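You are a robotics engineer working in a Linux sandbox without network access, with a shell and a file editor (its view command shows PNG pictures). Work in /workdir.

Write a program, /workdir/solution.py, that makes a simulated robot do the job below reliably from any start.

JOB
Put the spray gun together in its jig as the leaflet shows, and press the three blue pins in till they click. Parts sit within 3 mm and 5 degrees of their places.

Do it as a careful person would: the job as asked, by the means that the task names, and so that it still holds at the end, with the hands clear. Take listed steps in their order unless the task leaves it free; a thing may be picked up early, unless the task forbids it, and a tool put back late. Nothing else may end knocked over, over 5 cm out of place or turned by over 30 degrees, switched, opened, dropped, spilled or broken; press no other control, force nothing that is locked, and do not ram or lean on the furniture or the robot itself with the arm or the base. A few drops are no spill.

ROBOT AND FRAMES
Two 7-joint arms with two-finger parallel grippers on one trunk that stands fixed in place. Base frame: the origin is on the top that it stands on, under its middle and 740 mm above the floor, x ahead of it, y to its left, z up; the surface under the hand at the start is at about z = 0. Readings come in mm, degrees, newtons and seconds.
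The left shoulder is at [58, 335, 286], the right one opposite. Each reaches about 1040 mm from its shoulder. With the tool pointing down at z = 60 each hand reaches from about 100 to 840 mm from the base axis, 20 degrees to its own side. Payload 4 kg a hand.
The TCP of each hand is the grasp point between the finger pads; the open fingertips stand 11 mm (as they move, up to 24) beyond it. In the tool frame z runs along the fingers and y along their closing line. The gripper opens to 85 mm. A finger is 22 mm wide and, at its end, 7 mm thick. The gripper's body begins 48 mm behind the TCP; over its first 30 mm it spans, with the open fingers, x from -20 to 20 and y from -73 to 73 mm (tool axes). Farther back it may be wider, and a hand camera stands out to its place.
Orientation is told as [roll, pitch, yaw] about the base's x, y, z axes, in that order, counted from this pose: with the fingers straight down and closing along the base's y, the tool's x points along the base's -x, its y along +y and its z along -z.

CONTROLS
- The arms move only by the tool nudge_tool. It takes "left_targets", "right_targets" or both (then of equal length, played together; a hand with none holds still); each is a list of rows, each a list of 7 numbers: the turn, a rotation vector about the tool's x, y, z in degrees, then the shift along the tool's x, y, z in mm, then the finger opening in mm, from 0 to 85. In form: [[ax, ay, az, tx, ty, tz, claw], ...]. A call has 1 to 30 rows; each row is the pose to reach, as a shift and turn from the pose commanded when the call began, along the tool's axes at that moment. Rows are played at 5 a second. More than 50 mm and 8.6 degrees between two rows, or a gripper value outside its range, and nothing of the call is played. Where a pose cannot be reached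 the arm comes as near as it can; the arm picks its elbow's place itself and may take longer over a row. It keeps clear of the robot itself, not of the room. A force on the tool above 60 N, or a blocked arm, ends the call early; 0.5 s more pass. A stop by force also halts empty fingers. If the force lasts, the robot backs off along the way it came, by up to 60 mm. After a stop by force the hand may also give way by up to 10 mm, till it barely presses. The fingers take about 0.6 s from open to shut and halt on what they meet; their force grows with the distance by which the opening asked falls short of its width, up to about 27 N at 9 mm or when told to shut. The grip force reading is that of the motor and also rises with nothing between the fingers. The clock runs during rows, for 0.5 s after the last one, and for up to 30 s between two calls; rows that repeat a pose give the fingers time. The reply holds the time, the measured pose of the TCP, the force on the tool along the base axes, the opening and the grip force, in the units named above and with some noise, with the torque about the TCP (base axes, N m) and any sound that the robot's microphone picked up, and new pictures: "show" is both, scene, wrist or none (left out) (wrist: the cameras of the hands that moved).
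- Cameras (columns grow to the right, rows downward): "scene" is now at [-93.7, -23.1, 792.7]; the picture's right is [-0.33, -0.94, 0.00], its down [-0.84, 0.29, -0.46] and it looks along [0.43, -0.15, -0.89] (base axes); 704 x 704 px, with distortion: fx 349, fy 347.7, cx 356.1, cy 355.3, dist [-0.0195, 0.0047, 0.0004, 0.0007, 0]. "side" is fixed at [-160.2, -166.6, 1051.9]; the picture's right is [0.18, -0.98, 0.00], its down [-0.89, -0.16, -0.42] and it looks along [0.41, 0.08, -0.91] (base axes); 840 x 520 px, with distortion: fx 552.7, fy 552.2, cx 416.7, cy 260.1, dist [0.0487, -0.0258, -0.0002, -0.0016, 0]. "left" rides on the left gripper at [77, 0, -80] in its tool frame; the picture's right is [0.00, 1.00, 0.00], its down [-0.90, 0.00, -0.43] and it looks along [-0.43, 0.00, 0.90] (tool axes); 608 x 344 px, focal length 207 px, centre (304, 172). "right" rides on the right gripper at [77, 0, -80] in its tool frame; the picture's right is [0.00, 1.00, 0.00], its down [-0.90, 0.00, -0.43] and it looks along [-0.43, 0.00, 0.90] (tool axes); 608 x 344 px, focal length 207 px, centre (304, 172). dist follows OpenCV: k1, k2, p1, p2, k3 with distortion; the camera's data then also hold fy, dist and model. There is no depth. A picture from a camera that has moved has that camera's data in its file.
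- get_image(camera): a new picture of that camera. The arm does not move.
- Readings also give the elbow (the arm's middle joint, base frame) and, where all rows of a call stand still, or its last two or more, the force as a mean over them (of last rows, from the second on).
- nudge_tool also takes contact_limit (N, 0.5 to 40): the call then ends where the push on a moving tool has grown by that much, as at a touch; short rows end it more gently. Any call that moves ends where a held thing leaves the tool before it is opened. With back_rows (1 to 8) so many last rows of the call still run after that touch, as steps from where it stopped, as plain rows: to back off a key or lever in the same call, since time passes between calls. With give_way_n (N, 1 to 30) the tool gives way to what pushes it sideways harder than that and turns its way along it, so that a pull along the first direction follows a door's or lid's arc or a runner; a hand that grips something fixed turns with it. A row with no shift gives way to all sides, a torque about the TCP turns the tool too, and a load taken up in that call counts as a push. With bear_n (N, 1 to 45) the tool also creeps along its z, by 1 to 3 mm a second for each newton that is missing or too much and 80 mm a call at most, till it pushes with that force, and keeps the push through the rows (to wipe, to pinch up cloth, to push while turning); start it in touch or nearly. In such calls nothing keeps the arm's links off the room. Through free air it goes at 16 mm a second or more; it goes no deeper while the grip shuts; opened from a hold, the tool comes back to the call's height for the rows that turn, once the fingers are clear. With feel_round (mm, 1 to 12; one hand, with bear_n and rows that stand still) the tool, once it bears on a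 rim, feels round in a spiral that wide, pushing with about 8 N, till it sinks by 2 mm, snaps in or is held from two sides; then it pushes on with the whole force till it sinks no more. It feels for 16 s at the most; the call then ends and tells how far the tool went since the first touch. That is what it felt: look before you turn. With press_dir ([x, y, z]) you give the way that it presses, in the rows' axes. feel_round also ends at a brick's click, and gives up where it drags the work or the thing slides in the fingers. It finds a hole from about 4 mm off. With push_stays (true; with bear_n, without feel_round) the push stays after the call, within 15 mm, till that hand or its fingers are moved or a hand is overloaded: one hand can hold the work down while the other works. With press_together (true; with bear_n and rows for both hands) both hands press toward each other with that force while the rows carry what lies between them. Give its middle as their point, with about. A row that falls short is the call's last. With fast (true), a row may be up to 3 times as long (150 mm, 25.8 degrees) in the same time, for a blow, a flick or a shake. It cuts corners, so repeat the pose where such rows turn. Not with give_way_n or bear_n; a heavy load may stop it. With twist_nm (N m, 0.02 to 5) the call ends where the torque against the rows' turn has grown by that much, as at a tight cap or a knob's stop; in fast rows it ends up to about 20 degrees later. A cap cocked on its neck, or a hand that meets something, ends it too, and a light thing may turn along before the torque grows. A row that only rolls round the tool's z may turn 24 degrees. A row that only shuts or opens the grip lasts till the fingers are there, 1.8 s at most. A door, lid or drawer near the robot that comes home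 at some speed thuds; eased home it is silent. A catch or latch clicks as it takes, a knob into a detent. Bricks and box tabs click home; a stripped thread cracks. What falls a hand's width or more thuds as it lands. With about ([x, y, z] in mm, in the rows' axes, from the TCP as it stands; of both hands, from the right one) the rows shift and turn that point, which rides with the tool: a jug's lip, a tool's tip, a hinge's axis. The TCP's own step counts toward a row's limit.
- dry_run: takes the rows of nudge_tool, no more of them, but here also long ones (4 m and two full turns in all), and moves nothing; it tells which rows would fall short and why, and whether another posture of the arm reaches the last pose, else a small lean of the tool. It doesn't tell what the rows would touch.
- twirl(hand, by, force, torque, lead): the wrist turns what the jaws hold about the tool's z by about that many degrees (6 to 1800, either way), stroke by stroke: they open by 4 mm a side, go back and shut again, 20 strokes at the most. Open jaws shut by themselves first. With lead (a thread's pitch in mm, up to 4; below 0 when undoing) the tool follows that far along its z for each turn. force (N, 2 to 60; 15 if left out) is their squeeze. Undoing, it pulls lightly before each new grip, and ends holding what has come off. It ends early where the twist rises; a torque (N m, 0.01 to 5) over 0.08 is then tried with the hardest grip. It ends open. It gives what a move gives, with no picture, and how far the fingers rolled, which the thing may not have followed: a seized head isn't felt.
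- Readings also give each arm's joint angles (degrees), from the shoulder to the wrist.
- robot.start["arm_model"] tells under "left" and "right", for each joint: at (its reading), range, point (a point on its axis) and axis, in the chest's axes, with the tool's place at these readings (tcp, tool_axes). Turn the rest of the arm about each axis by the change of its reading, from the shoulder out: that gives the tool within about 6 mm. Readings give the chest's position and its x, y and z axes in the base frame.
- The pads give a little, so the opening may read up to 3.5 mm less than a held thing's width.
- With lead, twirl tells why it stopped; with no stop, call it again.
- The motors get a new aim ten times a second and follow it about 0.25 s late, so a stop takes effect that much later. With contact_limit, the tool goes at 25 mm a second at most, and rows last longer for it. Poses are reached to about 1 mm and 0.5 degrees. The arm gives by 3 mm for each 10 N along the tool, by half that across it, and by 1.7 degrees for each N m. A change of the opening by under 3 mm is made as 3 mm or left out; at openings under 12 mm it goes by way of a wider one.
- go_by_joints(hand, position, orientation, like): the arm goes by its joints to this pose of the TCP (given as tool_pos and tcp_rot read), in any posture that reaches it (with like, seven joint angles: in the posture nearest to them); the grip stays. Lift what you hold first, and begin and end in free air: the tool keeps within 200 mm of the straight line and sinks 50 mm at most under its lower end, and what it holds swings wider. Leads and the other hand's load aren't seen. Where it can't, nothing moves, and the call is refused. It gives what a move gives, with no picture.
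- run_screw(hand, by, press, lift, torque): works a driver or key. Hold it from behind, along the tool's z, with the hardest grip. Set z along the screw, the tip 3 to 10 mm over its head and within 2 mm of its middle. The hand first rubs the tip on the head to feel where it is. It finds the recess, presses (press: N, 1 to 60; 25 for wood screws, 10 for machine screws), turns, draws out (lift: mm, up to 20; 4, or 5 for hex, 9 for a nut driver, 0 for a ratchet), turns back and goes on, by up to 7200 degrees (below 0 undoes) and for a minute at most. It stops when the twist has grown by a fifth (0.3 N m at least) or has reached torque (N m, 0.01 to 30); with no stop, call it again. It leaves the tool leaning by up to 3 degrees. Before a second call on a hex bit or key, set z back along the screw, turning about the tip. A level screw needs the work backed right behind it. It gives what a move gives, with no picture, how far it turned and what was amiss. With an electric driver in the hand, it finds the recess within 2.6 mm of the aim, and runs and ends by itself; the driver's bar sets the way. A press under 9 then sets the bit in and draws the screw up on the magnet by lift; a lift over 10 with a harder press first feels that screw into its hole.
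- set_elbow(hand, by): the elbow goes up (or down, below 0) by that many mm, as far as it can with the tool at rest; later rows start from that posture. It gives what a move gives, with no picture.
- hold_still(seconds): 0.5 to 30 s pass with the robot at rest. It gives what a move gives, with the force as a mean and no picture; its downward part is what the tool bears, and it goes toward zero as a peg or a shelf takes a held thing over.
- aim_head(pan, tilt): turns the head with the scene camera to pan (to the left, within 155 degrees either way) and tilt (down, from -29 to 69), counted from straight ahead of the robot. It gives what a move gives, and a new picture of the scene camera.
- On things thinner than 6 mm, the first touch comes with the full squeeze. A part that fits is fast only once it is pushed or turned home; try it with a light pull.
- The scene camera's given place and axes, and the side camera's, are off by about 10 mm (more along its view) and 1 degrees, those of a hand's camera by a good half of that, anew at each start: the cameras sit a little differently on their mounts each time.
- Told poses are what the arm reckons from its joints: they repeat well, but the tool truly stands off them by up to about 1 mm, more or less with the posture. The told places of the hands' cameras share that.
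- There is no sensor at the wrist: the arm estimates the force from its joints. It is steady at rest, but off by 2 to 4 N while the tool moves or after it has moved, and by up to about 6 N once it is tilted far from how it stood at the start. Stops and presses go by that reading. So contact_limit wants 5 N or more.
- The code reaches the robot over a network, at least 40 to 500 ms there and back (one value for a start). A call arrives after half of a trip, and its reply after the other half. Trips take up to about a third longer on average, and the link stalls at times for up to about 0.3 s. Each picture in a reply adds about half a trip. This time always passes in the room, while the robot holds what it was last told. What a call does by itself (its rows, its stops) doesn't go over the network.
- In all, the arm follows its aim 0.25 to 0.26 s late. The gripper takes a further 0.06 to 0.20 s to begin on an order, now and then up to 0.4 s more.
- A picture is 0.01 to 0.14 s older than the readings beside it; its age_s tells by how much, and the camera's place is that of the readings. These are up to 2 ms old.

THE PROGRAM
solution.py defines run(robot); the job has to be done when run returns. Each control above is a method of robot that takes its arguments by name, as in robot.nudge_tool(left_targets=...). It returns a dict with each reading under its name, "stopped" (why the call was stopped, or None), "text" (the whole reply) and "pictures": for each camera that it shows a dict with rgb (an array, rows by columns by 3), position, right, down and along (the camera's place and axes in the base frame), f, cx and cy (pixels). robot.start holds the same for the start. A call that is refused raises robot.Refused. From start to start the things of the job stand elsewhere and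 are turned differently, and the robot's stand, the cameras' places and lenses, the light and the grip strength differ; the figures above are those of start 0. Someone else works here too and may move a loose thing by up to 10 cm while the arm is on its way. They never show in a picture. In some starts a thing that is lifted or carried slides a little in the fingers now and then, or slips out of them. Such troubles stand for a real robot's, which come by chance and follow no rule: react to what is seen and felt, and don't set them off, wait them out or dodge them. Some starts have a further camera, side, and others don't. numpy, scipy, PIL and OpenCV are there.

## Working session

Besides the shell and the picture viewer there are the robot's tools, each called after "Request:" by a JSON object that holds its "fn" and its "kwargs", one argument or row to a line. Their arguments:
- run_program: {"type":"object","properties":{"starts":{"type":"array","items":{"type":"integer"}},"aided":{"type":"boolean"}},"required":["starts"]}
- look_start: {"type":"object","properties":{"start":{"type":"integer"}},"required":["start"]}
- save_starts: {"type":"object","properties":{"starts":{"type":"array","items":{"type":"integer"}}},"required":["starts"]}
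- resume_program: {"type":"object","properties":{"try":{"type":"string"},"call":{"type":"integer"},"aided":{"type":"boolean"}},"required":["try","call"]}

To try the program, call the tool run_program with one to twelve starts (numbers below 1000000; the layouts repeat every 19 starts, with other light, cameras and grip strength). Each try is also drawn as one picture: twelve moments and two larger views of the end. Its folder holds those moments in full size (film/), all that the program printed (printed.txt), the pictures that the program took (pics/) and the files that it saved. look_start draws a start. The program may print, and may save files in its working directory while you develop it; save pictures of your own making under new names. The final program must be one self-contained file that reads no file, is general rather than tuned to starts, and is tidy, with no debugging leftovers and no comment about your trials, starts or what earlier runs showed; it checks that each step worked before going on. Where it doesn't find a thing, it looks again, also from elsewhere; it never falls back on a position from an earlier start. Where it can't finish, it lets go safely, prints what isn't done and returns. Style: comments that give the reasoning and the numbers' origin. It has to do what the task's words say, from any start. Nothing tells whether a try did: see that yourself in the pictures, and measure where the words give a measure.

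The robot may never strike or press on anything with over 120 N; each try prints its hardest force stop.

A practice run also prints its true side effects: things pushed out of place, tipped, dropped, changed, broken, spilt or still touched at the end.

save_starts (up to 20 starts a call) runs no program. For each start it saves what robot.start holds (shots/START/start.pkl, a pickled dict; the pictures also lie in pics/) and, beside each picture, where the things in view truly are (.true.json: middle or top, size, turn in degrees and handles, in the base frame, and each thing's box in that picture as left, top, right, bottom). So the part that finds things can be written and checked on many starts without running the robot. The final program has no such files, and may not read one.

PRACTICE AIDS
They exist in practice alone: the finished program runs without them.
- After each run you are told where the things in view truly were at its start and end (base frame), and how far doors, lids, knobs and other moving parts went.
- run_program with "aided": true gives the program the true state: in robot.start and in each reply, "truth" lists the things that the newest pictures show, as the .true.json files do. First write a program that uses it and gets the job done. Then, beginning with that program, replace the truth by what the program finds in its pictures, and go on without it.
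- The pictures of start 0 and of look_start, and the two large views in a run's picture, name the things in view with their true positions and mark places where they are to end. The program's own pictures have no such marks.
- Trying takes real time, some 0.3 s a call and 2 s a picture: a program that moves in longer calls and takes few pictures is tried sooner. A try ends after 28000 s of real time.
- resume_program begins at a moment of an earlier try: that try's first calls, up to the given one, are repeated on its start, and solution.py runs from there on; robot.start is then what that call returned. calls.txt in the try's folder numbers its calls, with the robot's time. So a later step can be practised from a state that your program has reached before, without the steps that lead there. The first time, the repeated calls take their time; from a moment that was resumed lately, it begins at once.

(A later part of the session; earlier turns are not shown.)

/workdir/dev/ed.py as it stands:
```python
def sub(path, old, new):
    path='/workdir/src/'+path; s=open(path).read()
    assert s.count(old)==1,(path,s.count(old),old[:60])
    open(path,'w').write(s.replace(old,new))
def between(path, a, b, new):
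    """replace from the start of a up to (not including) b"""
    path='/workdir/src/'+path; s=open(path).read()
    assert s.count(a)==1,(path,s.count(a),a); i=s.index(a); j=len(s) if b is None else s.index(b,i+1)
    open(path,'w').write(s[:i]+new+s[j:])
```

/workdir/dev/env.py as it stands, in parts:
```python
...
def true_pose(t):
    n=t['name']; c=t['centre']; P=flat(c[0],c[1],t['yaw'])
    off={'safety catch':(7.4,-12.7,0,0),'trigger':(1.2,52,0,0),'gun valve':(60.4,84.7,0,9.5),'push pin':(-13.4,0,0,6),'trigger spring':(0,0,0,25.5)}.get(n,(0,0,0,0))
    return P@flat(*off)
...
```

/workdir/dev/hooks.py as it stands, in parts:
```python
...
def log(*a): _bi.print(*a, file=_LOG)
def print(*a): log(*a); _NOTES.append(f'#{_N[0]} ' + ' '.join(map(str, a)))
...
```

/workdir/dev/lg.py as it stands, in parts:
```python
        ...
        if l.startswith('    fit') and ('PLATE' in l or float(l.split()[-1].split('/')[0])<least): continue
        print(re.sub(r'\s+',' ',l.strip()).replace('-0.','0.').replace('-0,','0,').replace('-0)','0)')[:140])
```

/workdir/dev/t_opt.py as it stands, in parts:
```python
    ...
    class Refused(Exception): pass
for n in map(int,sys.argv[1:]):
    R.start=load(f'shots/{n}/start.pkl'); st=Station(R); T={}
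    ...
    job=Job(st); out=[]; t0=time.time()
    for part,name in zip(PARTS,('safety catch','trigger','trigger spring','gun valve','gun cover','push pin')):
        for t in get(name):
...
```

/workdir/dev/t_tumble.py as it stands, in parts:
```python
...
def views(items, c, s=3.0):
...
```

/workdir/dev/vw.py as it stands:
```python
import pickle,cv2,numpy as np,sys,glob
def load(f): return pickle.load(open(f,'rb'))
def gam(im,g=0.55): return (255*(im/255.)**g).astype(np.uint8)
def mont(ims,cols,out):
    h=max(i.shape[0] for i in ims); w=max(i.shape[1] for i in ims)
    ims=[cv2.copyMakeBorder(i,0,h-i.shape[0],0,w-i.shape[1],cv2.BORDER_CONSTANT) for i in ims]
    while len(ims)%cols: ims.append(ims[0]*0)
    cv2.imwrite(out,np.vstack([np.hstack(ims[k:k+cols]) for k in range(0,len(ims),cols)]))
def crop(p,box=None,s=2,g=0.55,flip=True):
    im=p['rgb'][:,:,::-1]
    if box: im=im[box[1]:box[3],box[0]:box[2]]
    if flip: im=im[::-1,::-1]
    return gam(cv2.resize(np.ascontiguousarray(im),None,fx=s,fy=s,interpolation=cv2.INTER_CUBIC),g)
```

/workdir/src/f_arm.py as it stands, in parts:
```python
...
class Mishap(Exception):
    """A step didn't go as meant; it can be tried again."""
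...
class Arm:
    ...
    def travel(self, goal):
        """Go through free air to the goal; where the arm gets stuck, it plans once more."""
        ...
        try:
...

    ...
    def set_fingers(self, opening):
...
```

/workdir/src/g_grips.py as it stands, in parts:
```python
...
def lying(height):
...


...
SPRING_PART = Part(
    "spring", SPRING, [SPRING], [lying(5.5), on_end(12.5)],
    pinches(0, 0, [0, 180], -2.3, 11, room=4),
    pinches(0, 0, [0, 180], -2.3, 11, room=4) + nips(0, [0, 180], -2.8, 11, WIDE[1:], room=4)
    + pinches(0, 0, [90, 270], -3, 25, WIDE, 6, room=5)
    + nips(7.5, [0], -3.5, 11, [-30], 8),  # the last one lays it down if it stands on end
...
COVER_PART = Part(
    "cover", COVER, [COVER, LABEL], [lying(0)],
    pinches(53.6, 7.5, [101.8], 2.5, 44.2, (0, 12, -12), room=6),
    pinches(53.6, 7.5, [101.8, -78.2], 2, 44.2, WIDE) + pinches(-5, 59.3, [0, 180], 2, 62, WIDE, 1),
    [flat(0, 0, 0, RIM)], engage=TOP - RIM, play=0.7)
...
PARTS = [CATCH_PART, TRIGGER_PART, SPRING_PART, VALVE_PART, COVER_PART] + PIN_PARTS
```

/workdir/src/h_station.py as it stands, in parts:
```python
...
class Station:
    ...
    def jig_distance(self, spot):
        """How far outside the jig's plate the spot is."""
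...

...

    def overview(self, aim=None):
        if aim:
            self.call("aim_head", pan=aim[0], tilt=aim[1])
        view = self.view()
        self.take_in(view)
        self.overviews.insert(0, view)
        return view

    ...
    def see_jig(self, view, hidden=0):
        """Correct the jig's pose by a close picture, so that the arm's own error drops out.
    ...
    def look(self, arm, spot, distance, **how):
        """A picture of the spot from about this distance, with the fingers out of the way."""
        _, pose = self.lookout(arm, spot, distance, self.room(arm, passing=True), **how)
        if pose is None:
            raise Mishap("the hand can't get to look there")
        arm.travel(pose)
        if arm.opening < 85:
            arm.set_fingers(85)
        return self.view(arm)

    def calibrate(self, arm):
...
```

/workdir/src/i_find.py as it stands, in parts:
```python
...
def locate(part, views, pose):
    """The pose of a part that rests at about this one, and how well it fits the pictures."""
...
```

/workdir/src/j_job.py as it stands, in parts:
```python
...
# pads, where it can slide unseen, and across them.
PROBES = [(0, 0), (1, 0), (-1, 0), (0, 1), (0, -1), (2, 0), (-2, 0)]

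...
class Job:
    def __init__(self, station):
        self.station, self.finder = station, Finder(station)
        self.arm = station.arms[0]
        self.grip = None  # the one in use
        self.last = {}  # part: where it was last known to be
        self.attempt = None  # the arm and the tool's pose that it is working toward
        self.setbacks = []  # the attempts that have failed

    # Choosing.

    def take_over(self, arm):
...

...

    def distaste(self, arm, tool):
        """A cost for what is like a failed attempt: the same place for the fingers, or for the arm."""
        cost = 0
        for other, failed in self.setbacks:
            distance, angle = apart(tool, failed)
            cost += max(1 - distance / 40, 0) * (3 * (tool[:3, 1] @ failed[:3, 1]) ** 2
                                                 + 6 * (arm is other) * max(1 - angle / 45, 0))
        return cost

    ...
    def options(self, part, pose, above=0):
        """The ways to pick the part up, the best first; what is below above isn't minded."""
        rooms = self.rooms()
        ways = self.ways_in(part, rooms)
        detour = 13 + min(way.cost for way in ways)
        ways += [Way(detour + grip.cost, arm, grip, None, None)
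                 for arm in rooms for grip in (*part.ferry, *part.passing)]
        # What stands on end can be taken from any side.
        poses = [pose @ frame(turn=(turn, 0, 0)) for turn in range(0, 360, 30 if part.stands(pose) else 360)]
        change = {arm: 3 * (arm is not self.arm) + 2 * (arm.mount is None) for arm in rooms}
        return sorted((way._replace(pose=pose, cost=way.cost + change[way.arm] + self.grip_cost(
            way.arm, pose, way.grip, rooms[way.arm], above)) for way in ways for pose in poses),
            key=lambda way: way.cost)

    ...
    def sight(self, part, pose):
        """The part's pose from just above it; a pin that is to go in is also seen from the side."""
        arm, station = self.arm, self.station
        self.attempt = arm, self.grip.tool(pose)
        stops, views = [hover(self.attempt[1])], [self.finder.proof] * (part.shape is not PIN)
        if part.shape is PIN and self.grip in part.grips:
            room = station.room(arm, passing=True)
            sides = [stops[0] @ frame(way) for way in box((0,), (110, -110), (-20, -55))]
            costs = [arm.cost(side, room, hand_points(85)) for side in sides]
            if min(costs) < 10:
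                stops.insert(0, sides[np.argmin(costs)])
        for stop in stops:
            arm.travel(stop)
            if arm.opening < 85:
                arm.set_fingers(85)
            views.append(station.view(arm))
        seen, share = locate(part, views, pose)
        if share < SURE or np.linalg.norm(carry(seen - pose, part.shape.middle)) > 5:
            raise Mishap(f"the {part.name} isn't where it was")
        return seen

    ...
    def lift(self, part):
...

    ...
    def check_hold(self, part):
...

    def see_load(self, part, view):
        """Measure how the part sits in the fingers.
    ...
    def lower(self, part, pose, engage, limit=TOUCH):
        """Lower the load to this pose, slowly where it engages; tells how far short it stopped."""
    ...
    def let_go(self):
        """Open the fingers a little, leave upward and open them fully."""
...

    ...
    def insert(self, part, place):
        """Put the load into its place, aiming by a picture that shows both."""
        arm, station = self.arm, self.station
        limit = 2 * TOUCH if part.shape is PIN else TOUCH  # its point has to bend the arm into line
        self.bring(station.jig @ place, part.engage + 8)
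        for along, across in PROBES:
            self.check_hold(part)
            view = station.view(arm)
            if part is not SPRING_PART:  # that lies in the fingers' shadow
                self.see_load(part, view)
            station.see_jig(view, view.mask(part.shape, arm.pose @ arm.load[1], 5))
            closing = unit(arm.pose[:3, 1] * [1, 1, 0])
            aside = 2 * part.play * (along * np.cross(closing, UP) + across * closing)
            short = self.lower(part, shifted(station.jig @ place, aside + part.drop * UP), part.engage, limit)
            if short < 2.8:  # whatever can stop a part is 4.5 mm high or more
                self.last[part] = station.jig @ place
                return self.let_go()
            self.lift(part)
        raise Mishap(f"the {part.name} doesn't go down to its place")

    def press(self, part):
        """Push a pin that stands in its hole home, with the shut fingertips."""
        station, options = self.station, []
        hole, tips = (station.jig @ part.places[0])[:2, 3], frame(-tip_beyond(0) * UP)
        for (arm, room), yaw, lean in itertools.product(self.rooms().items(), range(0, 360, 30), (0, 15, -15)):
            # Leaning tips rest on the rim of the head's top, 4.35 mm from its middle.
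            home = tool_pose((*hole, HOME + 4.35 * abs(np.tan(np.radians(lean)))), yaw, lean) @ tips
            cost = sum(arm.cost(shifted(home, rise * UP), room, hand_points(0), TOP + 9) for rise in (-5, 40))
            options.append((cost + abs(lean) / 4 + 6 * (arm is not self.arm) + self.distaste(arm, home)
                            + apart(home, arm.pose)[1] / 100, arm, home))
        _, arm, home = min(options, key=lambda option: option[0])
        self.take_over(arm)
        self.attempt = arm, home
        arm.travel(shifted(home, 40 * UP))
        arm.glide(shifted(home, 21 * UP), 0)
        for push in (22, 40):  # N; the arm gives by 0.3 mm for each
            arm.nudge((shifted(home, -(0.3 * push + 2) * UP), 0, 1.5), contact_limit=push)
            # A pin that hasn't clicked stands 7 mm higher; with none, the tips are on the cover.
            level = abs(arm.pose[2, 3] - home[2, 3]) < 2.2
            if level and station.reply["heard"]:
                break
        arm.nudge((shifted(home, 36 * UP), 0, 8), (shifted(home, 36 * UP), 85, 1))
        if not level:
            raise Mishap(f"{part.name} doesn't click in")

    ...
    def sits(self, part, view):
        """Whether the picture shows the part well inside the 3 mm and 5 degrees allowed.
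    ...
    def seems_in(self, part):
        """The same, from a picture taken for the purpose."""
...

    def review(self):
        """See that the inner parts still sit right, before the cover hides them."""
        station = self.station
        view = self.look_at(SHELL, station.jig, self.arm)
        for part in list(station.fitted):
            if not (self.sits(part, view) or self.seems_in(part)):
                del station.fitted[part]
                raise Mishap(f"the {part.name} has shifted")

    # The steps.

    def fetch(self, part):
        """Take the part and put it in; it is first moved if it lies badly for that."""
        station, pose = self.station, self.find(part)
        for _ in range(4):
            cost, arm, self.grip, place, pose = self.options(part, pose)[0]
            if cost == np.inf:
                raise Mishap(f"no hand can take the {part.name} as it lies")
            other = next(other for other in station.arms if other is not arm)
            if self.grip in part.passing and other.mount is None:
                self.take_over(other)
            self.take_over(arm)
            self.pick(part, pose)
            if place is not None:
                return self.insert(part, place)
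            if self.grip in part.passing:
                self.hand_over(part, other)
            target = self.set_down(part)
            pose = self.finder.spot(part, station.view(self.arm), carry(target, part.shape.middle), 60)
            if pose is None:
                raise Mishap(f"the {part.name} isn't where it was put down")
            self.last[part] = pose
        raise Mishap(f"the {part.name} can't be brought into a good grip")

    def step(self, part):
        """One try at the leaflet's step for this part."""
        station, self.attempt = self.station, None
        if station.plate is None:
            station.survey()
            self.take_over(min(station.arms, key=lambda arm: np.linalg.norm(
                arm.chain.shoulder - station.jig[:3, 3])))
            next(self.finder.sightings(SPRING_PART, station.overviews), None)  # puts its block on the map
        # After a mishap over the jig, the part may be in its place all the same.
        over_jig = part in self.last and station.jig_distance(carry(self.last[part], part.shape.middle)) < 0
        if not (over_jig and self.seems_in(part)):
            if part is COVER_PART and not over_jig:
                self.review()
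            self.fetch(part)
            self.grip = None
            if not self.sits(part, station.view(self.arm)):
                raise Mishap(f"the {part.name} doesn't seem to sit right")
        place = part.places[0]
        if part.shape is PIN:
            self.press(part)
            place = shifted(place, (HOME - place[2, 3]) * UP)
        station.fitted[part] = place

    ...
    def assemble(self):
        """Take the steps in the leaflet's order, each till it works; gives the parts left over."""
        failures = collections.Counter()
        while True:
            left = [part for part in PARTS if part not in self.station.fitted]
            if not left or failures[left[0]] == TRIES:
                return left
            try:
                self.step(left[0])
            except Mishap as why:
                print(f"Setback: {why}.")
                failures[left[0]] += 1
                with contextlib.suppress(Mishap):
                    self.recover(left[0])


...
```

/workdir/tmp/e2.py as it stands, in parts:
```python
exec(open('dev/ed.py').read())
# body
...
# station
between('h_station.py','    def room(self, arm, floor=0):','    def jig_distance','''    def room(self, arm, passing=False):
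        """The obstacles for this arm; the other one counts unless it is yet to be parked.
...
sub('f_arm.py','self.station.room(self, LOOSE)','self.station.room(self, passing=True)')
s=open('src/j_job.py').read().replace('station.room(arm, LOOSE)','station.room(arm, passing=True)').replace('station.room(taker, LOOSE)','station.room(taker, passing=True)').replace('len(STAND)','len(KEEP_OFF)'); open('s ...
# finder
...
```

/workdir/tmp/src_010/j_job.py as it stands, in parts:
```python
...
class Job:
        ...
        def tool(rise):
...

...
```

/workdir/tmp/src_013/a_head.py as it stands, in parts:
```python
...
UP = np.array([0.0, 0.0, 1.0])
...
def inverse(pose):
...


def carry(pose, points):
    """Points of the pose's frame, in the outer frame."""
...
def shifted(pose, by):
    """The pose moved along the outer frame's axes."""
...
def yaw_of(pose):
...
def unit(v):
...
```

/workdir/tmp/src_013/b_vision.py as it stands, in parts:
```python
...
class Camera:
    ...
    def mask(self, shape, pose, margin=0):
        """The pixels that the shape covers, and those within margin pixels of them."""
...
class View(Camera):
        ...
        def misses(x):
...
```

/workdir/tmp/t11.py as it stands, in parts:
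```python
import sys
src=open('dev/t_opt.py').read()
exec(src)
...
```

View /workdir/tmp/a.png

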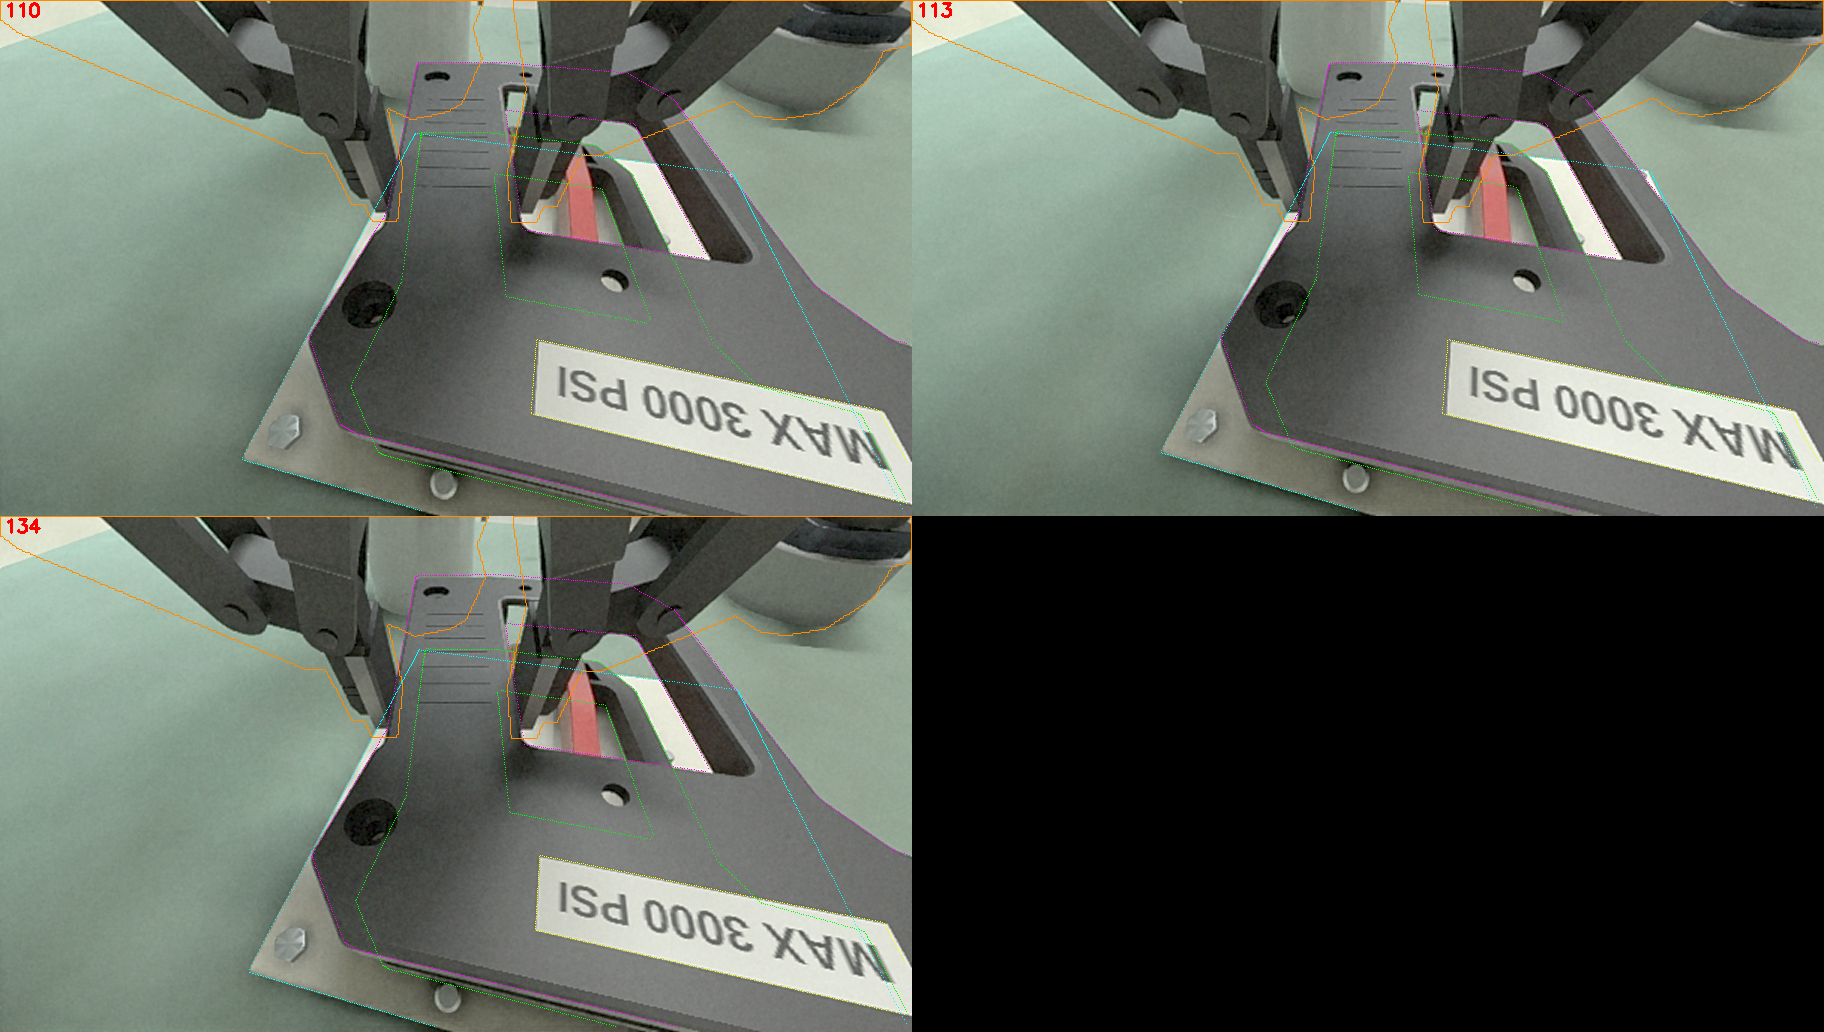

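```bash
cd /workdir && cat > dev/t_aim.py <<'EOF'
# aiming error (estimated minus true relative pose of load and shell) at the pictures before an insertion
exec(open('dev/env.py').read())
import re
want=sys.argv[1]
for run in sorted(sum([glob.glob(f'runs/{int(k):03d}_start*') for k in sys.argv[2:]],[])):
    fits=load(run+'/fits.pkl'); by={}
    for F in fits:
        for k,name,pose in F: by.setdefault(k,{})[name]=pose
    out=[]
    for f in sorted(glob.glob(run+'/v*.pkl')):
        n=int(f[-7:-4])
        if want not in by.get(n,{}) or 'PLATE' not in by[n]: continue
        d=load(f)
        if d['load'] is None or not d['truth']: continue
        T={t['name']:t for t in d['truth']}
        name={'COVER':'gun cover','CATCH':'safety catch','TRIGGER':'trigger','BRASS':'gun valve'}[want]
        if name not in T: continue
        if 'gun shell' in T: shell=true_pose(T['gun shell'])
        else:
            for g in sorted(glob.glob(run+'/v*.pkl')):
                if int(g[-7:-4])>n: break
                for t in load(g)['truth'] or []:
                    if t['name']=='gun shell': shell=true_pose(t)
        tp=true_pose(T[name]); est=by[n][want]; jig=by[n]['SHELL']
        tp[2,3]=T[name]['centre'][2]-7
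        a=inverse(jig)@est; b=inverse(shell)@tp
        ej=inverse(shell)@jig; ec=inverse(tp)@est
        out.append(f"{n}: rel{(a-b)[:2,3].round(1)} {yaw_of(a)-yaw_of(b):.1f} jig{ej[:2,3].round(1)} {yaw_of(ej):.1f} load{ec[:3,3].round(1)}")
    print(run[5:],' | '.join(out[:2]),len(out))
EOF
python3 dev/t_aim.py COVER 11 12 13
```

```text
011_start0 96: rel[-0.5 -0.2] 0.3 jig[-1.1  1.7] -0.3 load[-1.6  1.4  0. ] 1
011_start1 77: rel[-0.1 -0.4] 0.2 jig[-0.5  0.2] 0.5 load[-0.6 -0.2 -0.3] 1
011_start2 80: rel[-0.5  0.1] -0.1 jig[-0.6  0.2] -0.2 load[-1.1  0.3 -1.5] 1
011_start3 101: rel[-0.7 -1. ] -0.2 jig[0.1 0.8] -0.2 load[-0.6 -0.2 -0.4] 1
011_start4 111: rel[ 0.  -0.2] -0.4 jig[-0.9 -0.8] 0.2 load[-0.9 -1.  -0.6] 1
011_start5 97: rel[-0.9  1.9] -0.0 jig[-1.  -1.3] 0.2 load[-1.9  0.6  0.7] 1
012_start10 88: rel[-0.9 -1.2] -0.2 jig[-0.   1.6] 0.1 load[-0.9  0.4  0. ] 1
012_start11 80: rel[-0.3 -0.5] -0.5 jig[-1.2  1.1] 0.2 load[-1.5  0.6 -0.3] 1
012_start12 125: rel[-0.3 -0.1] 0.1 jig[-0.8  1.2] 0.1 load[-1.   1.1 -0.3] 1
012_start13  0
012_start14 104: rel[-0.8 -0.3] 0.0 jig[ 0.  -1.4] 0.1 load[-0.7 -1.7  0.7] 1
012_start15 76: rel[-0.2 -0.8] -0.1 jig[-1.   0.6] 0.1 load[-1.2 -0.2  0.2] 1
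012_start16 123: rel[ 0.3 -0.8] -0.6 jig[-0.8  0. ] 0.2 load[-0.5 -0.7 -0.3] 1
012_start17 92: rel[ 0.9 -1. ] -0.4 jig[-1.8  0.7] 0.2 load[-0.9 -0.3 -0.5] 1
012_start6 94: rel[-1.1 -0.7] -0.4 jig[0.1 1.5] 0.0 load[-1.   0.9 -0.6] 1
012_start7 83: rel[-0.5 -0.1] -0.4 jig[-0.1  1.1] -0.2 load[-0.6  1.   0.4] 1
012_start8 98: rel[-0.7 -0.4] -0.1 jig[-0.7  1. ] 0.1 load[-1.4  0.6 -0.6] 1
012_start9 117: rel[-0.8 -0.4] 0.2 jig[0.1 1.2] 0.1 load[-0.7  0.7 -0.1] 1
013_start13 110: rel[-0.2 -1.9] -0.5 jig[-0.3  1.4] -0.0 load[-0.5 -0.4 -0.1] | 113: rel[ 0.  -1.9] 0.1 jig[0.2 0.6] -0.0 load[ 0.2 -1.3  0. ] 5
013_start14 101: rel[-1.3  1.7] -0.1 jig[ 0.3 -1.5] 0.2 load[-1.   0.2  0.8] 1
013_start15 85: rel[ 0.2 -1. ] -0.2 jig[-0.4  0.5] 0.2 load[-0.2 -0.5 -0.1] 1
013_start16  0
013_start17 97: rel[ 0.2 -0.8] 0.3 jig[-1.2  0.6] 0.2 load[-1.  -0.2 -0.3] 1
013_start18 105: rel[-0.2 -1.5] 0.0 jig[-0.8  1.7] -0.1 load[-1.1  0.3  0.1] 1
```

```bash
cd /workdir && for p in CATCH TRIGGER BRASS; do python3 dev/t_aim.py $p 12 13 | cut -c1-72 | awk '{printf "%s%s", $0, (NR%2? "   ||  " : "\n")}'; echo; done
```

```text
012_start10 25: rel[1.  0.5] -0.6 jig[-1.6  0.1] 0.2 load[-0.4  0.7 -2.9   ||  012_start11 21: rel[0.8 0.8] 1.3 jig[-1.1  1.7] -0.1 load[-0.6  2.4 -3.3
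012_start12 22: rel[0.8 1.3] -0.1 jig[-1.5  1. ] 0.1 load[-0.5  2.4 -4.    ||  012_start13 44: rel[0.5 1.3] 0.8 jig[-1.   0.8] 0.0 load[-0.5  2.1 -3.8]
012_start14 39: rel[0.7 0.9] 0.4 jig[-0.8 -0.3] -0.2 load[-0.3  0.5 -2.8   ||  012_start15 21: rel[0.9 1. ] 0.4 jig[-2.3  0.8] 0.7 load[-0.5  2.2 -2.7]
012_start16 36: rel[1.4 0.9] 0.7 jig[-2.   0.9] -0.3 load[-1.   1.6 -2.3   ||  012_start17 21: rel[0.7 0.4] 0.7 jig[-1.2  0.8] -0.0 load[-0.6  1.1 -3.1
012_start6 22: rel[1.3 0.7] 1.1 jig[-1.   1.4] -0.1 load[ 0.1  2.  -2.7]   ||  012_start7 24: rel[0.9 0.6] -0.1 jig[-1.4  0.9] -0.0 load[-0.6  1.5 -2.9
012_start8 33: rel[0.5 0.8] 0.9 jig[-1.2  1.5] -0.0 load[-0.7  2.3 -3. ]   ||  012_start9 35: rel[0.7 0.9] 1.0 jig[-1.4  1.6] -0.1 load[-0.9  2.4 -3.1]
013_start13 48: rel[1.5 1. ] 0.9 jig[-1.1  1.5] -0.6 load[-0.4  2.1 -3.2   ||  013_start14 35: rel[1.  0.9] 0.7 jig[-0.4 -0.1] -0.2 load[ 0.2  0.6 -3.1
013_start15 24: rel[0.4 0.6] 0.2 jig[-1.2  0.8] 0.2 load[-0.4  1.5 -3.2]   ||  013_start16  0
013_start17 22: rel[1.2 0.3] 0.6 jig[-1.9  0.6] 0.1 load[-0.5  0.9 -3. ]   ||  013_start18 38: rel[1.2 0.7] 1.0 jig[-1.4  1.1] -0.1 load[-0.4  1.7 -3.1

012_start10 38: rel[-0.4  0.1] 0.4 jig[-0.2  0.6] 0.1 load[-0.7  0.7 -3.   ||  012_start11 35: rel[0.2 0.4] 0.8 jig[-1.2  0.9] -0.1 load[-0.9  1.3 -2.5
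012_start12 66: rel[-0.8 -0.1] 0.6 jig[-1.1 -0.5] -0.2 load[-1.8 -0.7 -3   ||  012_start13  0
012_start14 53: rel[-0.3  1. ] 0.7 jig[-0.8 -0.7] -0.2 load[-0.9  0.3 -0   ||  012_start15 34: rel[ 0.2 -2. ] 0.9 jig[-0.8  1.1] -0.1 load[-0.6 -0.9 -3
012_start16 52: rel[-0.9  0.8] 0.7 jig[-1.5  1.2] -0.6 load[-1.9  1.9 -0   ||  012_start17 45: rel[-0.3  0.8] 0.9 jig[-0.8  0.6] -0.2 load[-0.9  1.3 -2
012_start6 35: rel[-0.2  0.8] 1.0 jig[-0.9  0.8] -0.1 load[-1.1  1.6 -2.   ||  012_start7 37: rel[ 0.2 -0.7] -0.4 jig[-0.2  0.8] -0.1 load[ 0.1  0.1 -2
012_start8 46: rel[0.6 0.3] 0.6 jig[-1.   0.9] -0.1 load[-0.4  1.2 -2.2]   ||  012_start9 56: rel[-0.   0.1] 0.4 jig[0.  0.5] -0.0 load[ 0.   0.6 -3.5]
013_start13 62: rel[0.6 0.6] 0.3 jig[-1.   0.6] -0.1 load[-0.4  1.2 -3.5   ||  013_start14 49: rel[0.5 0.2] 0.2 jig[-0.2 -0.2] 0.0 load[ 0.3  0.1 -3.6]
013_start15 37: rel[ 0.1 -3.8] 0.9 jig[-1.3  2.1] -0.1 load[-1.1 -1.7 -3   ||  013_start16  0
013_start17 47: rel[-0.5 -0.3] 0.8 jig[-1.2  0.8] -0.2 load[-1.7  0.4 -3   ||  013_start18 52: rel[0.2 0.3] 1.1 jig[-1.7  0.8] -0.1 load[-1.5  1.  -4.3

012_start10 65: rel[-0.5 -0.4] 0.4 jig[-0.1 -0.4] 0.1 load[-0.7 -0.7  8.   ||  012_start11 62: rel[ 0.9 -0.6] 0.4 jig[-0.7  0. ] -0.1 load[ 0.3 -0.7  8
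012_start12 108: rel[ 0.6 -2.4] -0.2 jig[-0.2  0.6] 0.3 load[ 0.1 -1.6     ||  012_start13  0
012_start14 81: rel[ 1.1 -0.8] -0.0 jig[-0.7 -1.1] -0.4 load[ 0.9 -2.2     ||  012_start15 61: rel[ 0. -1.] 0.5 jig[-0.3 -0.7] 0.1 load[-0.4 -1.6  6.8]
012_start16 104: rel[ 0.3 -1.4] -0.1 jig[ 0.3 -0.2] -0.1 load[ 0.7 -1.6    ||  012_start17 73: rel[ 0.2 -0.9] -0.2 jig[-1.   0.7] -0.1 load[-0.7 -0.3  
012_start6 61: rel[0.4 0.7] 0.2 jig[-0.2 -0.7] -0.1 load[ 0.3 -0.  10. ]   ||  012_start7 64: rel[ 1.1 -0.6] -0.4 jig[ 0.1 -0.4] -0.3 load[ 1.6 -1.2  8
012_start8 72: rel[0.1 0.2] 0.8 jig[-1.  -0.6] 0.1 load[-0.9 -0.4  1.2]    ||  012_start9 86: rel[-0.1 -1. ] 0.4 jig[0.2 0.1] 0.0 load[ 0.1 -0.9  8.1] 
013_start13 91: rel[ 0.9 -0.8] 0.1 jig[-0.4  0.2] -0.1 load[ 0.6 -0.7  7   ||  013_start14 78: rel[ 0.5 -1.3] -0.3 jig[ 0. -1.] -0.1 load[ 0.6 -2.4  7.
013_start15 68: rel[0.2 0. ] 0.4 jig[-0.5 -0.7] 0.2 load[-0.5 -0.6  7.1]   ||  013_start16  0
013_start17 75: rel[ 1.  -1.1] 0.2 jig[-1.2  0.9] -0.5 load[ 0.4 -0.5  8   ||  013_start18 80: rel[ 0.9 -2.4] 0.1 jig[-1.7  1.9] -0.2 load[-0.6 -0.7  6
```

```bash
cd /workdir && cp -r src tmp/src_014 && cat > tmp/e3.py <<'EOF'
exec(open('dev/ed.py').read())
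J='j_job.py'
sub(J,'''        self.setbacks = []  # the attempts that have failed
''','''        self.setbacks = []  # the attempts that have failed
        self.misses = collections.Counter()  # part: how often it didn't go down
''')
sub(J,'''        detour = 13 + min(way.cost for way in ways)
''','''        detour = 13 + min(way.cost for way in ways)
        if part is COVER_PART and self.over_jig(part, pose):
            ways = []  # it has to come off first, for a look at what it hides
''')
sub(J,'''    def distaste(self, arm, tool):''','''    def over_jig(self, part, pose):
        return self.station.jig_distance(carry(pose, part.shape.middle)) < 0

    def distaste(self, arm, tool):''')
between(J,'''        for along, across in PROBES:
''','''    def press(self, part):''','''        # A cover that misses may turn what is under it, so that is seen to before each try.
        for _ in range(1 if part is COVER_PART else len(PROBES)):
            self.check_hold(part)
            view = station.view(arm)
            if part is not SPRING_PART:  # that lies in the fingers' shadow
                self.see_load(part, view)
            if part is not COVER_PART:  # that hides the jig
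                station.see_jig(view, view.mask(part.shape, arm.pose @ arm.load[1], 5))
            along, across = 2 * part.play * PROBES[self.misses[part] % len(PROBES)]
            closing = unit(arm.pose[:3, 1] * [1, 1, 0])
            aside = along * np.cross(closing, UP) + across * closing + part.drop * UP
            # The lowest thing that can stop a part is a post under the cover: 3.5 mm.
            if self.lower(part, shifted(station.jig @ place, aside), part.engage, limit) < 2.3:
                self.last[part], self.misses[part] = station.jig @ place, 0
                return self.let_go()
            self.misses[part] += 1
            self.lift(part)
        raise Mishap(f"the {part.name} doesn't go down to its place")

''')
sub(J,'PROBES = [(0, 0), (1, 0), (-1, 0), (0, 1), (0, -1), (2, 0), (-2, 0)]','PROBES = np.array([(0, 0), (1, 0), (-1, 0), (0, 1), (0, -1), (2, 0), (-2, 0)])')
between(J,'''    def review(self):''','''    # The steps.''','''    def review(self, tool):
        """See that the inner parts still sit right, and where the jig is, before the cover hides them.

        The hand looks from over its pose with the cover, where the arm has the same error.
        """
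        station = self.station
        self.attempt = self.arm, tool
        view = station.view_from(self.arm, shifted(tool, 70 * UP))
        for part in list(station.fitted):
            if not (self.sits(part, view) or self.seems_in(part)):
                del station.fitted[part]
                raise Mishap(f"the {part.name} has shifted")
        station.see_jig(view)

''')
sub(J,'''                self.take_over(other)
            self.take_over(arm)
''','''                self.take_over(other)
            if part is COVER_PART and place is not None:
                self.take_over(arm)
                self.review(self.grip.tool(station.jig @ place))
            self.take_over(arm)
''')
between(J,'''        over_jig = part in self.last''','''            self.fetch(part)''','''        if not (part in self.last and self.over_jig(part, self.last[part]) and self.seems_in(part)):
''')
sub(J,'''        for stop in stops:
            arm.travel(stop)
            if arm.opening < 85:
                arm.set_fingers(85)
            views.append(station.view(arm))
        seen, share = locate(part, views, pose)
''','''        seen, share = locate(part, views + [station.view_from(arm, stop) for stop in stops], pose)
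''')
H='h_station.py'
sub(H,'''        """A picture of the spot from about this distance, with the fingers out of the way."""''','''        """A picture of the spot from about this distance."""''')
sub(H,'''        arm.travel(pose)
        if arm.opening < 85:
            arm.set_fingers(85)
        return self.view(arm)
''','''        return self.view_from(arm, pose)
''')
sub(H,'''    def overview(self, aim=None):''','''    def view_from(self, arm, pose):
        """A picture with the tool in this pose, and the fingers out of the way."""
        arm.travel(pose)
        if arm.opening < 85:
            arm.set_fingers(85)
        return self.view(arm)

    def overview(self, aim=None):''')
sub(J,'''            except Mishap as why:
                print(f"Setback: {why}.")''','''            except (Mishap, ArithmeticError, ValueError, cv2.error) as why:  # the others: a fit to nothing
                print(f"Setback: {why}.")''')
EOF
python3 tmp/e3.py && cat >> dev/hooks.py <<'EOF'
_lower = Job.lower
def _lowered(self, part, *a, **k):
    r = _lower(self, part, *a, **k); log(f'    lower {part.name} short {r:.1f}'); return r
Job.lower = _lowered
EOF
sed -i "s/.replace('-0.','0.').replace/.replace/" dev/lg.py
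cat > dev/t_repick.py <<'EOF'
exec(open('dev/t_opt.py').read().split("    for part,name in zip")[0].replace("for n in map(int,sys.argv[1:]):","for n in map(int,sys.argv[1:]):",1)+'''
    for part in PARTS[:4]:
        st.fitted={p:p.places[0] for p in PARTS[:4] if p is not part}
        ws=job.options(part,st.jig@part.places[0])
        out.append(f"{part.name[:4]} "+' '.join(f"{w.arm.side[0]}{'F' if w.place is None else 'D'}{w.cost:.0f}" for w in ws[:2]))
    st.fitted={p:p.places[0] for p in PARTS[:4]}
    ws=job.options(COVER_PART,st.jig@lying(23.5)); out.append('cover '+' '.join(f"{w.arm.side[0]}{'F' if w.place is None else 'D'}{w.cost:.0f}" for w in ws[:2]))
    st.fitted={p:p.places[0] for p in PARTS[:5]}
    ws=job.options(PARTS[5],st.jig@PARTS[5].places[0]); out.append('pin '+' '.join(f"{w.arm.side[0]}{'F' if w.place is None else 'D'}{w.cost:.0f}" for w in ws[:2]))
    print(n,' | '.join(out))
''')
EOF
python3 dev/build.py dev/hooks.py && python3 dev/undef.py | grep -v "unused local"; python3 dev/t_repick.py 0 3 12 13
```

```text
undefined self in top
undefined pose in top
unused globals ['_HELD', '_K', '_os', '_time', 'restore', 'toppled']
0 safe rD8 lD10 | trig rD3 rD3 | spri rD38 rD38 | valv rD13 lD20 | cover rF14 rF14 | pin rD2 rD2
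3 safe rD8 lD10 | trig rD3 rD3 | spri rD38 rD38 | valv rD13 lD20 | cover rF14 rF14 | pin rD2 rD2
12 safe rD7 rD10 | trig rD4 rD4 | spri rD38 rD38 | valv rD14 lD18 | cover rF14 rF14 | pin rD2 rD2
13 safe lD9 lD12 | trig rD5 rD5 | spri rD39 rD39 | valv lD19 rF33 | cover rF17 rF17 | pin rD2 rD2
```

Request:
{"fn": "run_program", "kwargs": {
  "starts": [13,16,17,18,0,3],
  "aided": true
}}

```text
start 13: the program ran to its end; ended at 711 s after 231 calls; force stops 0; side effects: none; picture: runs/015_start13/film.png
truly, at the start (base frame, mm): safety catch middle [44.0, -84.0, 10.0], turned -141.0 degrees; trigger middle [196.0, 31.0, 10.0], turned -88.0 degrees; gun valve middle [278.0, 64.0, 10.0], turned -90.0 degrees; gun cover middle [244.0, -521.0, 7.0], turned 177.0 degrees; trigger spring middle [328.0, 126.0, 25.0], turned -85.0 degrees; push pin middle [146.0, 92.0, 6.0], turned -65.0 degrees; push pin middle [147.0, 202.0, 6.0], turned 81.0 degrees; push pin middle [75.0, 75.0, 6.0], turned -35.0 degrees; leaflet middle [503.0, -209.0, 133.0], turned -91.0 degrees; pump manifold middle [340.0, 330.0, 28.0], turned -90.0 degrees; gun shell middle [264.0, -199.0, 20.0], turned -90.0 degrees; parts block middle [306.0, 124.0, 11.0], turned -85.0 degrees; leaflet middle [529.0, 570.0, 133.0], turned -90.0 degrees; plunger seal middle [240.0, 277.0, 5.0], turned -90.0 degrees; plunger seal middle [240.0, 341.0, 5.0], turned -90.0 degrees; plunger seal middle [240.0, 405.0, 5.0], turned -90.0 degrees
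truly, at the end (base frame, mm): safety catch middle [198.0, -227.0, 19.0], turned -91.0 degrees; trigger middle [253.0, -198.0, 20.0], turned -90.0 degrees; gun valve middle [248.0, -177.0, 20.0], turned -90.0 degrees; gun cover middle [264.0, -199.0, 27.0], turned -89.0 degrees; trigger spring middle [318.0, -179.0, 20.0], turned -90.0 degrees; push pin middle [328.0, -261.0, 25.0], turned 125.0 degrees; push pin middle [198.0, -278.0, 25.0], turned 88.0 degrees; push pin middle [322.0, -125.0, 25.0], turned -100.0 degrees; ceramic plunger middle [240.0, 735.0, 20.0], turned -90.0 degrees; ceramic plunger middle [240.0, 793.0, 20.0], turned -90.0 degrees; brass ring middle [170.0, 405.0, 5.0], turned -90.0 degrees; plunger seal middle [240.0, 405.0, 5.0], turned -90.0 degrees; leaflet middle [529.0, 570.0, 133.0], turned -90.0 degrees; brass ring middle [170.0, 341.0, 5.0], turned -90.0 degrees
#142 Setback: the pin 1 slipped out of the fingers. | #231 The spray gun is put together. [711s]

start 16: the program ran to its end; ended at 546 s after 189 calls; force stops 0; side effects: none; picture: runs/015_start16/film.png
truly, at the start (base frame, mm): safety catch middle [198.0, -173.0, 10.0], turned -65.0 degrees; trigger middle [324.0, -59.0, 10.0], turned -85.0 degrees; gun valve middle [363.0, -5.0, 10.0], turned -86.0 degrees; gun cover middle [353.0, -492.0, 7.0], turned -92.0 degrees; trigger spring middle [352.0, 73.0, 25.0], turned -87.0 degrees; push pin middle [370.0, 183.0, 6.0], turned 35.0 degrees; push pin middle [494.0, -136.0, 6.0], turned -160.0 degrees; push pin middle [160.0, -90.0, 6.0], turned -17.0 degrees; parts block middle [330.0, 72.0, 11.0], turned -87.0 degrees; gun shell middle [364.0, -249.0, 20.0], turned -90.0 degrees;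 leaflet middle [626.0, -234.0, 133.0], turned -89.0 degrees; pump manifold middle [440.0, 280.0, 28.0], turned -90.0 degrees; plunger seal middle [340.0, 227.0, 5.0], turned -90.0 degrees; brass ring middle [270.0, 227.0, 5.0], turned -90.0 degrees; plunger seal middle [340.0, 291.0, 5.0], turned -90.0 degrees; brass ring middle [270.0, 291.0, 5.0], turned -90.0 degrees
truly, at the end (base frame, mm): safety catch middle [298.0, -276.0, 19.0], turned -90.0 degrees; trigger middle [354.0, -248.0, 20.0], turned -90.0 degrees; gun valve middle [350.0, -227.0, 20.0], turned -90.0 degrees; gun cover middle [365.0, -248.0, 27.0], turned -90.0 degrees; trigger spring middle [419.0, -229.0, 20.0], turned -90.0 degrees; push pin middle [298.0, -327.0, 25.0], turned -67.0 degrees; push pin middle [423.0, -175.0, 25.0], turned -56.0 degrees; push pin middle [428.0, -311.0, 25.0], turned -82.0 degrees
#33 Setback: the trigger isn't where it was. | #189 The spray gun is put together. [546s]

start 17: the program ran to its end; ended at 753 s after 242 calls; force stops 1, the hardest at 60 N; side effects: none; picture: runs/015_start17/film.png
truly, at the start (base frame, mm): safety catch middle [171.0, 49.0, 10.0], turned -69.0 degrees; trigger middle [203.0, -133.0, 10.0], turned -153.0 degrees; gun valve middle [377.0, 45.0, 10.0], turned -90.0 degrees; gun cover middle [279.0, -533.0, 7.0], turned 17.0 degrees; trigger spring middle [364.0, 51.0, 25.0], turned -87.0 degrees; push pin middle [538.0, 42.0, 6.0], turned 50.0 degrees; push pin middle [496.0, 229.0, 6.0], turned 101.0 degrees; push pin middle [444.0, 191.0, 6.0], turned -145.0 degrees; pump manifold middle [440.0, 330.0, 28.0], turned -90.0 degrees; plunger seal middle [340.0, 277.0, 5.0], turned -90.0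 degrees; leaflet middle [600.0, -215.0, 133.0], turned -88.0 degrees; parts block middle [342.0, 50.0, 11.0], turned -87.0 degrees; plunger seal middle [340.0, 341.0, 5.0], turned -90.0 degrees; brass ring middle [270.0, 277.0, 5.0], turned -90.0 degrees; gun shell middle [364.0, -199.0, 20.0], turned -90.0 degrees; brass ring middle [270.0, 341.0, 5.0], turned -90.0 degrees
truly, at the end (base frame, mm): safety catch middle [298.0, -226.0, 19.0], turned -90.0 degrees; trigger middle [354.0, -197.0, 20.0], turned -91.0 degrees; gun valve middle [349.0, -177.0, 20.0], turned -90.0 degrees; gun cover middle [364.0, -198.0, 27.0], turned -90.0 degrees; trigger spring middle [420.0, -179.0, 20.0], turned -90.0 degrees; push pin middle [423.0, -125.0, 25.0], turned 120.0 degrees; push pin middle [298.0, -277.0, 25.0], turned 125.0 degrees; push pin middle [428.0, -261.0, 25.0], turned -86.0 degrees; brass ring middle [270.0, 405.0, 5.0], turned -90.0 degrees; plunger seal middle [340.0, 405.0, 5.0], turned -90.0 degrees
#174 Setback: the fingers don't get down to the pin 2. | #184 Setback: stopped (right hand): the force on the tool passed its limit at 60 N (the readings are from after the stop). | #242 The spray gun is put together. [753s]

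start 18: the program ran to its end; ended at 719 s after 217 calls; force stops 0; side effects: none; picture: runs/015_start18/film.png
truly, at the start (base frame, mm): safety catch middle [244.0, 172.0, 10.0], turned 172.0 degrees; trigger middle [131.0, -26.0, 10.0], turned -98.0 degrees; gun valve middle [277.0, -5.0, 10.0], turned -90.0 degrees; gun cover middle [393.0, -581.0, 7.0], turned -145.0 degrees; trigger spring middle [297.0, 72.0, 25.0], turned -87.0 degrees; push pin middle [106.0, 30.0, 6.0], turned -37.0 degrees; push pin middle [120.0, -245.0, 6.0], turned -86.0 degrees; push pin middle [31.0, -190.0, 6.0], turned 125.0 degrees; leaflet middle [507.0, -200.0, 133.0], turned -88.0 degrees; parts block middle [275.0, 71.0, 11.0], turned -87.0 degrees; gun shell middle [264.0, -249.0, 20.0], turned -90.0 degrees; pump manifold middle [340.0, 280.0, 28.0], turned -90.0 degrees; plunger seal middle [240.0, 227.0, 5.0], turned -90.0 degrees; plunger seal middle [240.0, 291.0, 5.0], turned -90.0 degrees; brass ring middle [170.0, 227.0, 5.0], turned -90.0 degrees
truly, at the end (base frame, mm): safety catch middle [197.0, -275.0, 20.0], turned -90.0 degrees; trigger middle [254.0, -248.0, 20.0], turned -91.0 degrees; gun valve middle [249.0, -227.0, 20.0], turned -91.0 degrees; gun cover middle [264.0, -248.0, 27.0], turned -90.0 degrees; trigger spring middle [319.0, -230.0, 20.0], turned -90.0 degrees; push pin middle [197.0, -326.0, 25.0], turned 116.0 degrees; push pin middle [323.0, -175.0, 25.0], turned 107.0 degrees; push pin middle [327.0, -311.0, 25.0], turned 145.0 degrees; ceramic plunger middle [240.0, 801.0, 20.0], turned -90.0 degrees; brass ring middle [170.0, 355.0, 5.0], turned -90.0 degrees; plunger seal middle [240.0, 355.0, 5.0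], turned -90.0 degrees; leaflet middle [529.0, 520.0, 133.0], turned -90.0 degrees
#79 Setback: the valve slipped out of the fingers. | #94 Setback: the valve doesn't seem to sit right. | #215 The spray gun is put together. [718s]

start 0: the program ran to its end; ended at 671 s after 221 calls; force stops 0; side effects: none; picture: runs/015_start0/film.png
truly, at the start (base frame, mm): safety catch middle [162.0, -141.0, 10.0], turned 101.0 degrees; trigger middle [322.0, 221.0, 10.0], turned 88.0 degrees; gun valve middle [471.0, 55.0, 10.0], turned -91.0 degrees; gun cover middle [264.0, -448.0, 7.0], turned 7.0 degrees; trigger spring middle [507.0, 132.0, 25.0], turned -95.0 degrees; push pin middle [326.0, 29.0, 6.0], turned -3.0 degrees; push pin middle [101.0, 185.0, 6.0], turned 50.0 degrees; push pin middle [112.0, 47.0, 6.0], turned -118.0 degrees; gun shell middle [364.0, -199.0, 20.0], turned -90.0 degrees; leaflet middle [609.0, -291.0, 133.0], turned -85.0 degrees; pump manifold middle [440.0, 330.0, 28.0], turned -90.0 degrees; parts block middle [485.0, 134.0, 11.0], turned -95.0 degrees; plunger seal middle [340.0, 277.0, 5.0], turned -90.0 degrees; plunger seal middle [340.0, 341.0, 5.0], turned -90.0 degrees; plunger seal middle [340.0, 405.0, 5.0], turned -90.0 degrees; brass ring middle [270.0, 277.0, 5.0], turned -90.0 degrees
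truly, at the end (base frame, mm): safety catch middle [297.0, -226.0, 19.0], turned -90.0 degrees; trigger middle [354.0, -198.0, 20.0], turned -91.0 degrees; gun valve middle [349.0, -177.0, 20.0], turned -90.0 degrees; gun cover middle [364.0, -198.0, 27.0], turned -90.0 degrees; trigger spring middle [418.0, -179.0, 20.0], turned -90.0 degrees; push pin middle [298.0, -277.0, 25.0], turned -60.0 degrees; push pin middle [428.0, -261.0, 25.0], turned -85.0 degrees; push pin middle [422.0, -125.0, 25.0], turned 153.0 degrees; ceramic plunger middle [340.0, 735.0, 20.0], turned -90.0 degrees; ceramic plunger middle [340.0, 793.0, 20.0], turned -90.0 degrees; ceramic plunger middle [340.0, 851.0, 20.0], turned -90.0 degrees; brass ring middle [270.0, 405.0, 5.0], turned -90.0 degrees; plunger seal middle [340.0, 405.0, 5.0], turned -90.0 degrees
#105 Setback: the cover doesn't go down to its place. | #221 The spray gun is put together. [671s]

start 3: the program ran to its end; ended at 595 s after 206 calls; force stops 0; side effects: none; picture: runs/015_start3/film.png
truly, at the start (base frame, mm): safety catch middle [226.0, -46.0, 10.0], turned -39.0 degrees; trigger middle [192.0, -191.0, 10.0], turned 160.0 degrees; gun valve middle [374.0, 78.0, 10.0], turned -92.0 degrees; gun cover middle [205.0, -502.0, 7.0], turned 14.0 degrees; trigger spring middle [359.0, 107.0, 25.0], turned -108.0 degrees; push pin middle [380.0, -59.0, 6.0], turned -135.0 degrees; push pin middle [325.0, 216.0, 6.0], turned 153.0 degrees; push pin middle [166.0, 78.0, 6.0], turned 174.0 degrees; leaflet middle [610.0, -220.0, 133.0], turned -94.0 degrees; pump manifold middle [440.0, 330.0, 28.0], turned -90.0 degrees; plunger seal middle [340.0, 277.0, 5.0], turned -90.0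 degrees; plunger seal middle [340.0, 341.0, 5.0], turned -90.0 degrees; gun shell middle [364.0, -199.0, 20.0], turned -90.0 degrees; plunger seal middle [340.0, 405.0, 5.0], turned -90.0 degrees; parts block middle [338.0, 114.0, 11.0], turned -108.0 degrees; brass ring middle [270.0, 277.0, 5.0], turned -90.0 degrees
truly, at the end (base frame, mm): safety catch middle [297.0, -225.0, 19.0], turned -90.0 degrees; trigger middle [354.0, -198.0, 20.0], turned -91.0 degrees; gun valve middle [349.0, -177.0, 20.0], turned -91.0 degrees; gun cover middle [364.0, -198.0, 27.0], turned -90.0 degrees; trigger spring middle [419.0, -180.0, 20.0], turned -91.0 degrees; push pin middle [423.0, -125.0, 25.0], turned -135.0 degrees; push pin middle [298.0, -276.0, 25.0], turned 88.0 degrees; push pin middle [428.0, -261.0, 25.0], turned 132.0 degrees; brass ring middle [270.0, 405.0, 5.0], turned -90.0 degrees; plunger seal middle [340.0, 405.0, 5.0], turned -90.0 degrees
#117 Setback: stopped (left hand): the held thing left the tool. | #206 The spray gun is put together. [595s]
```

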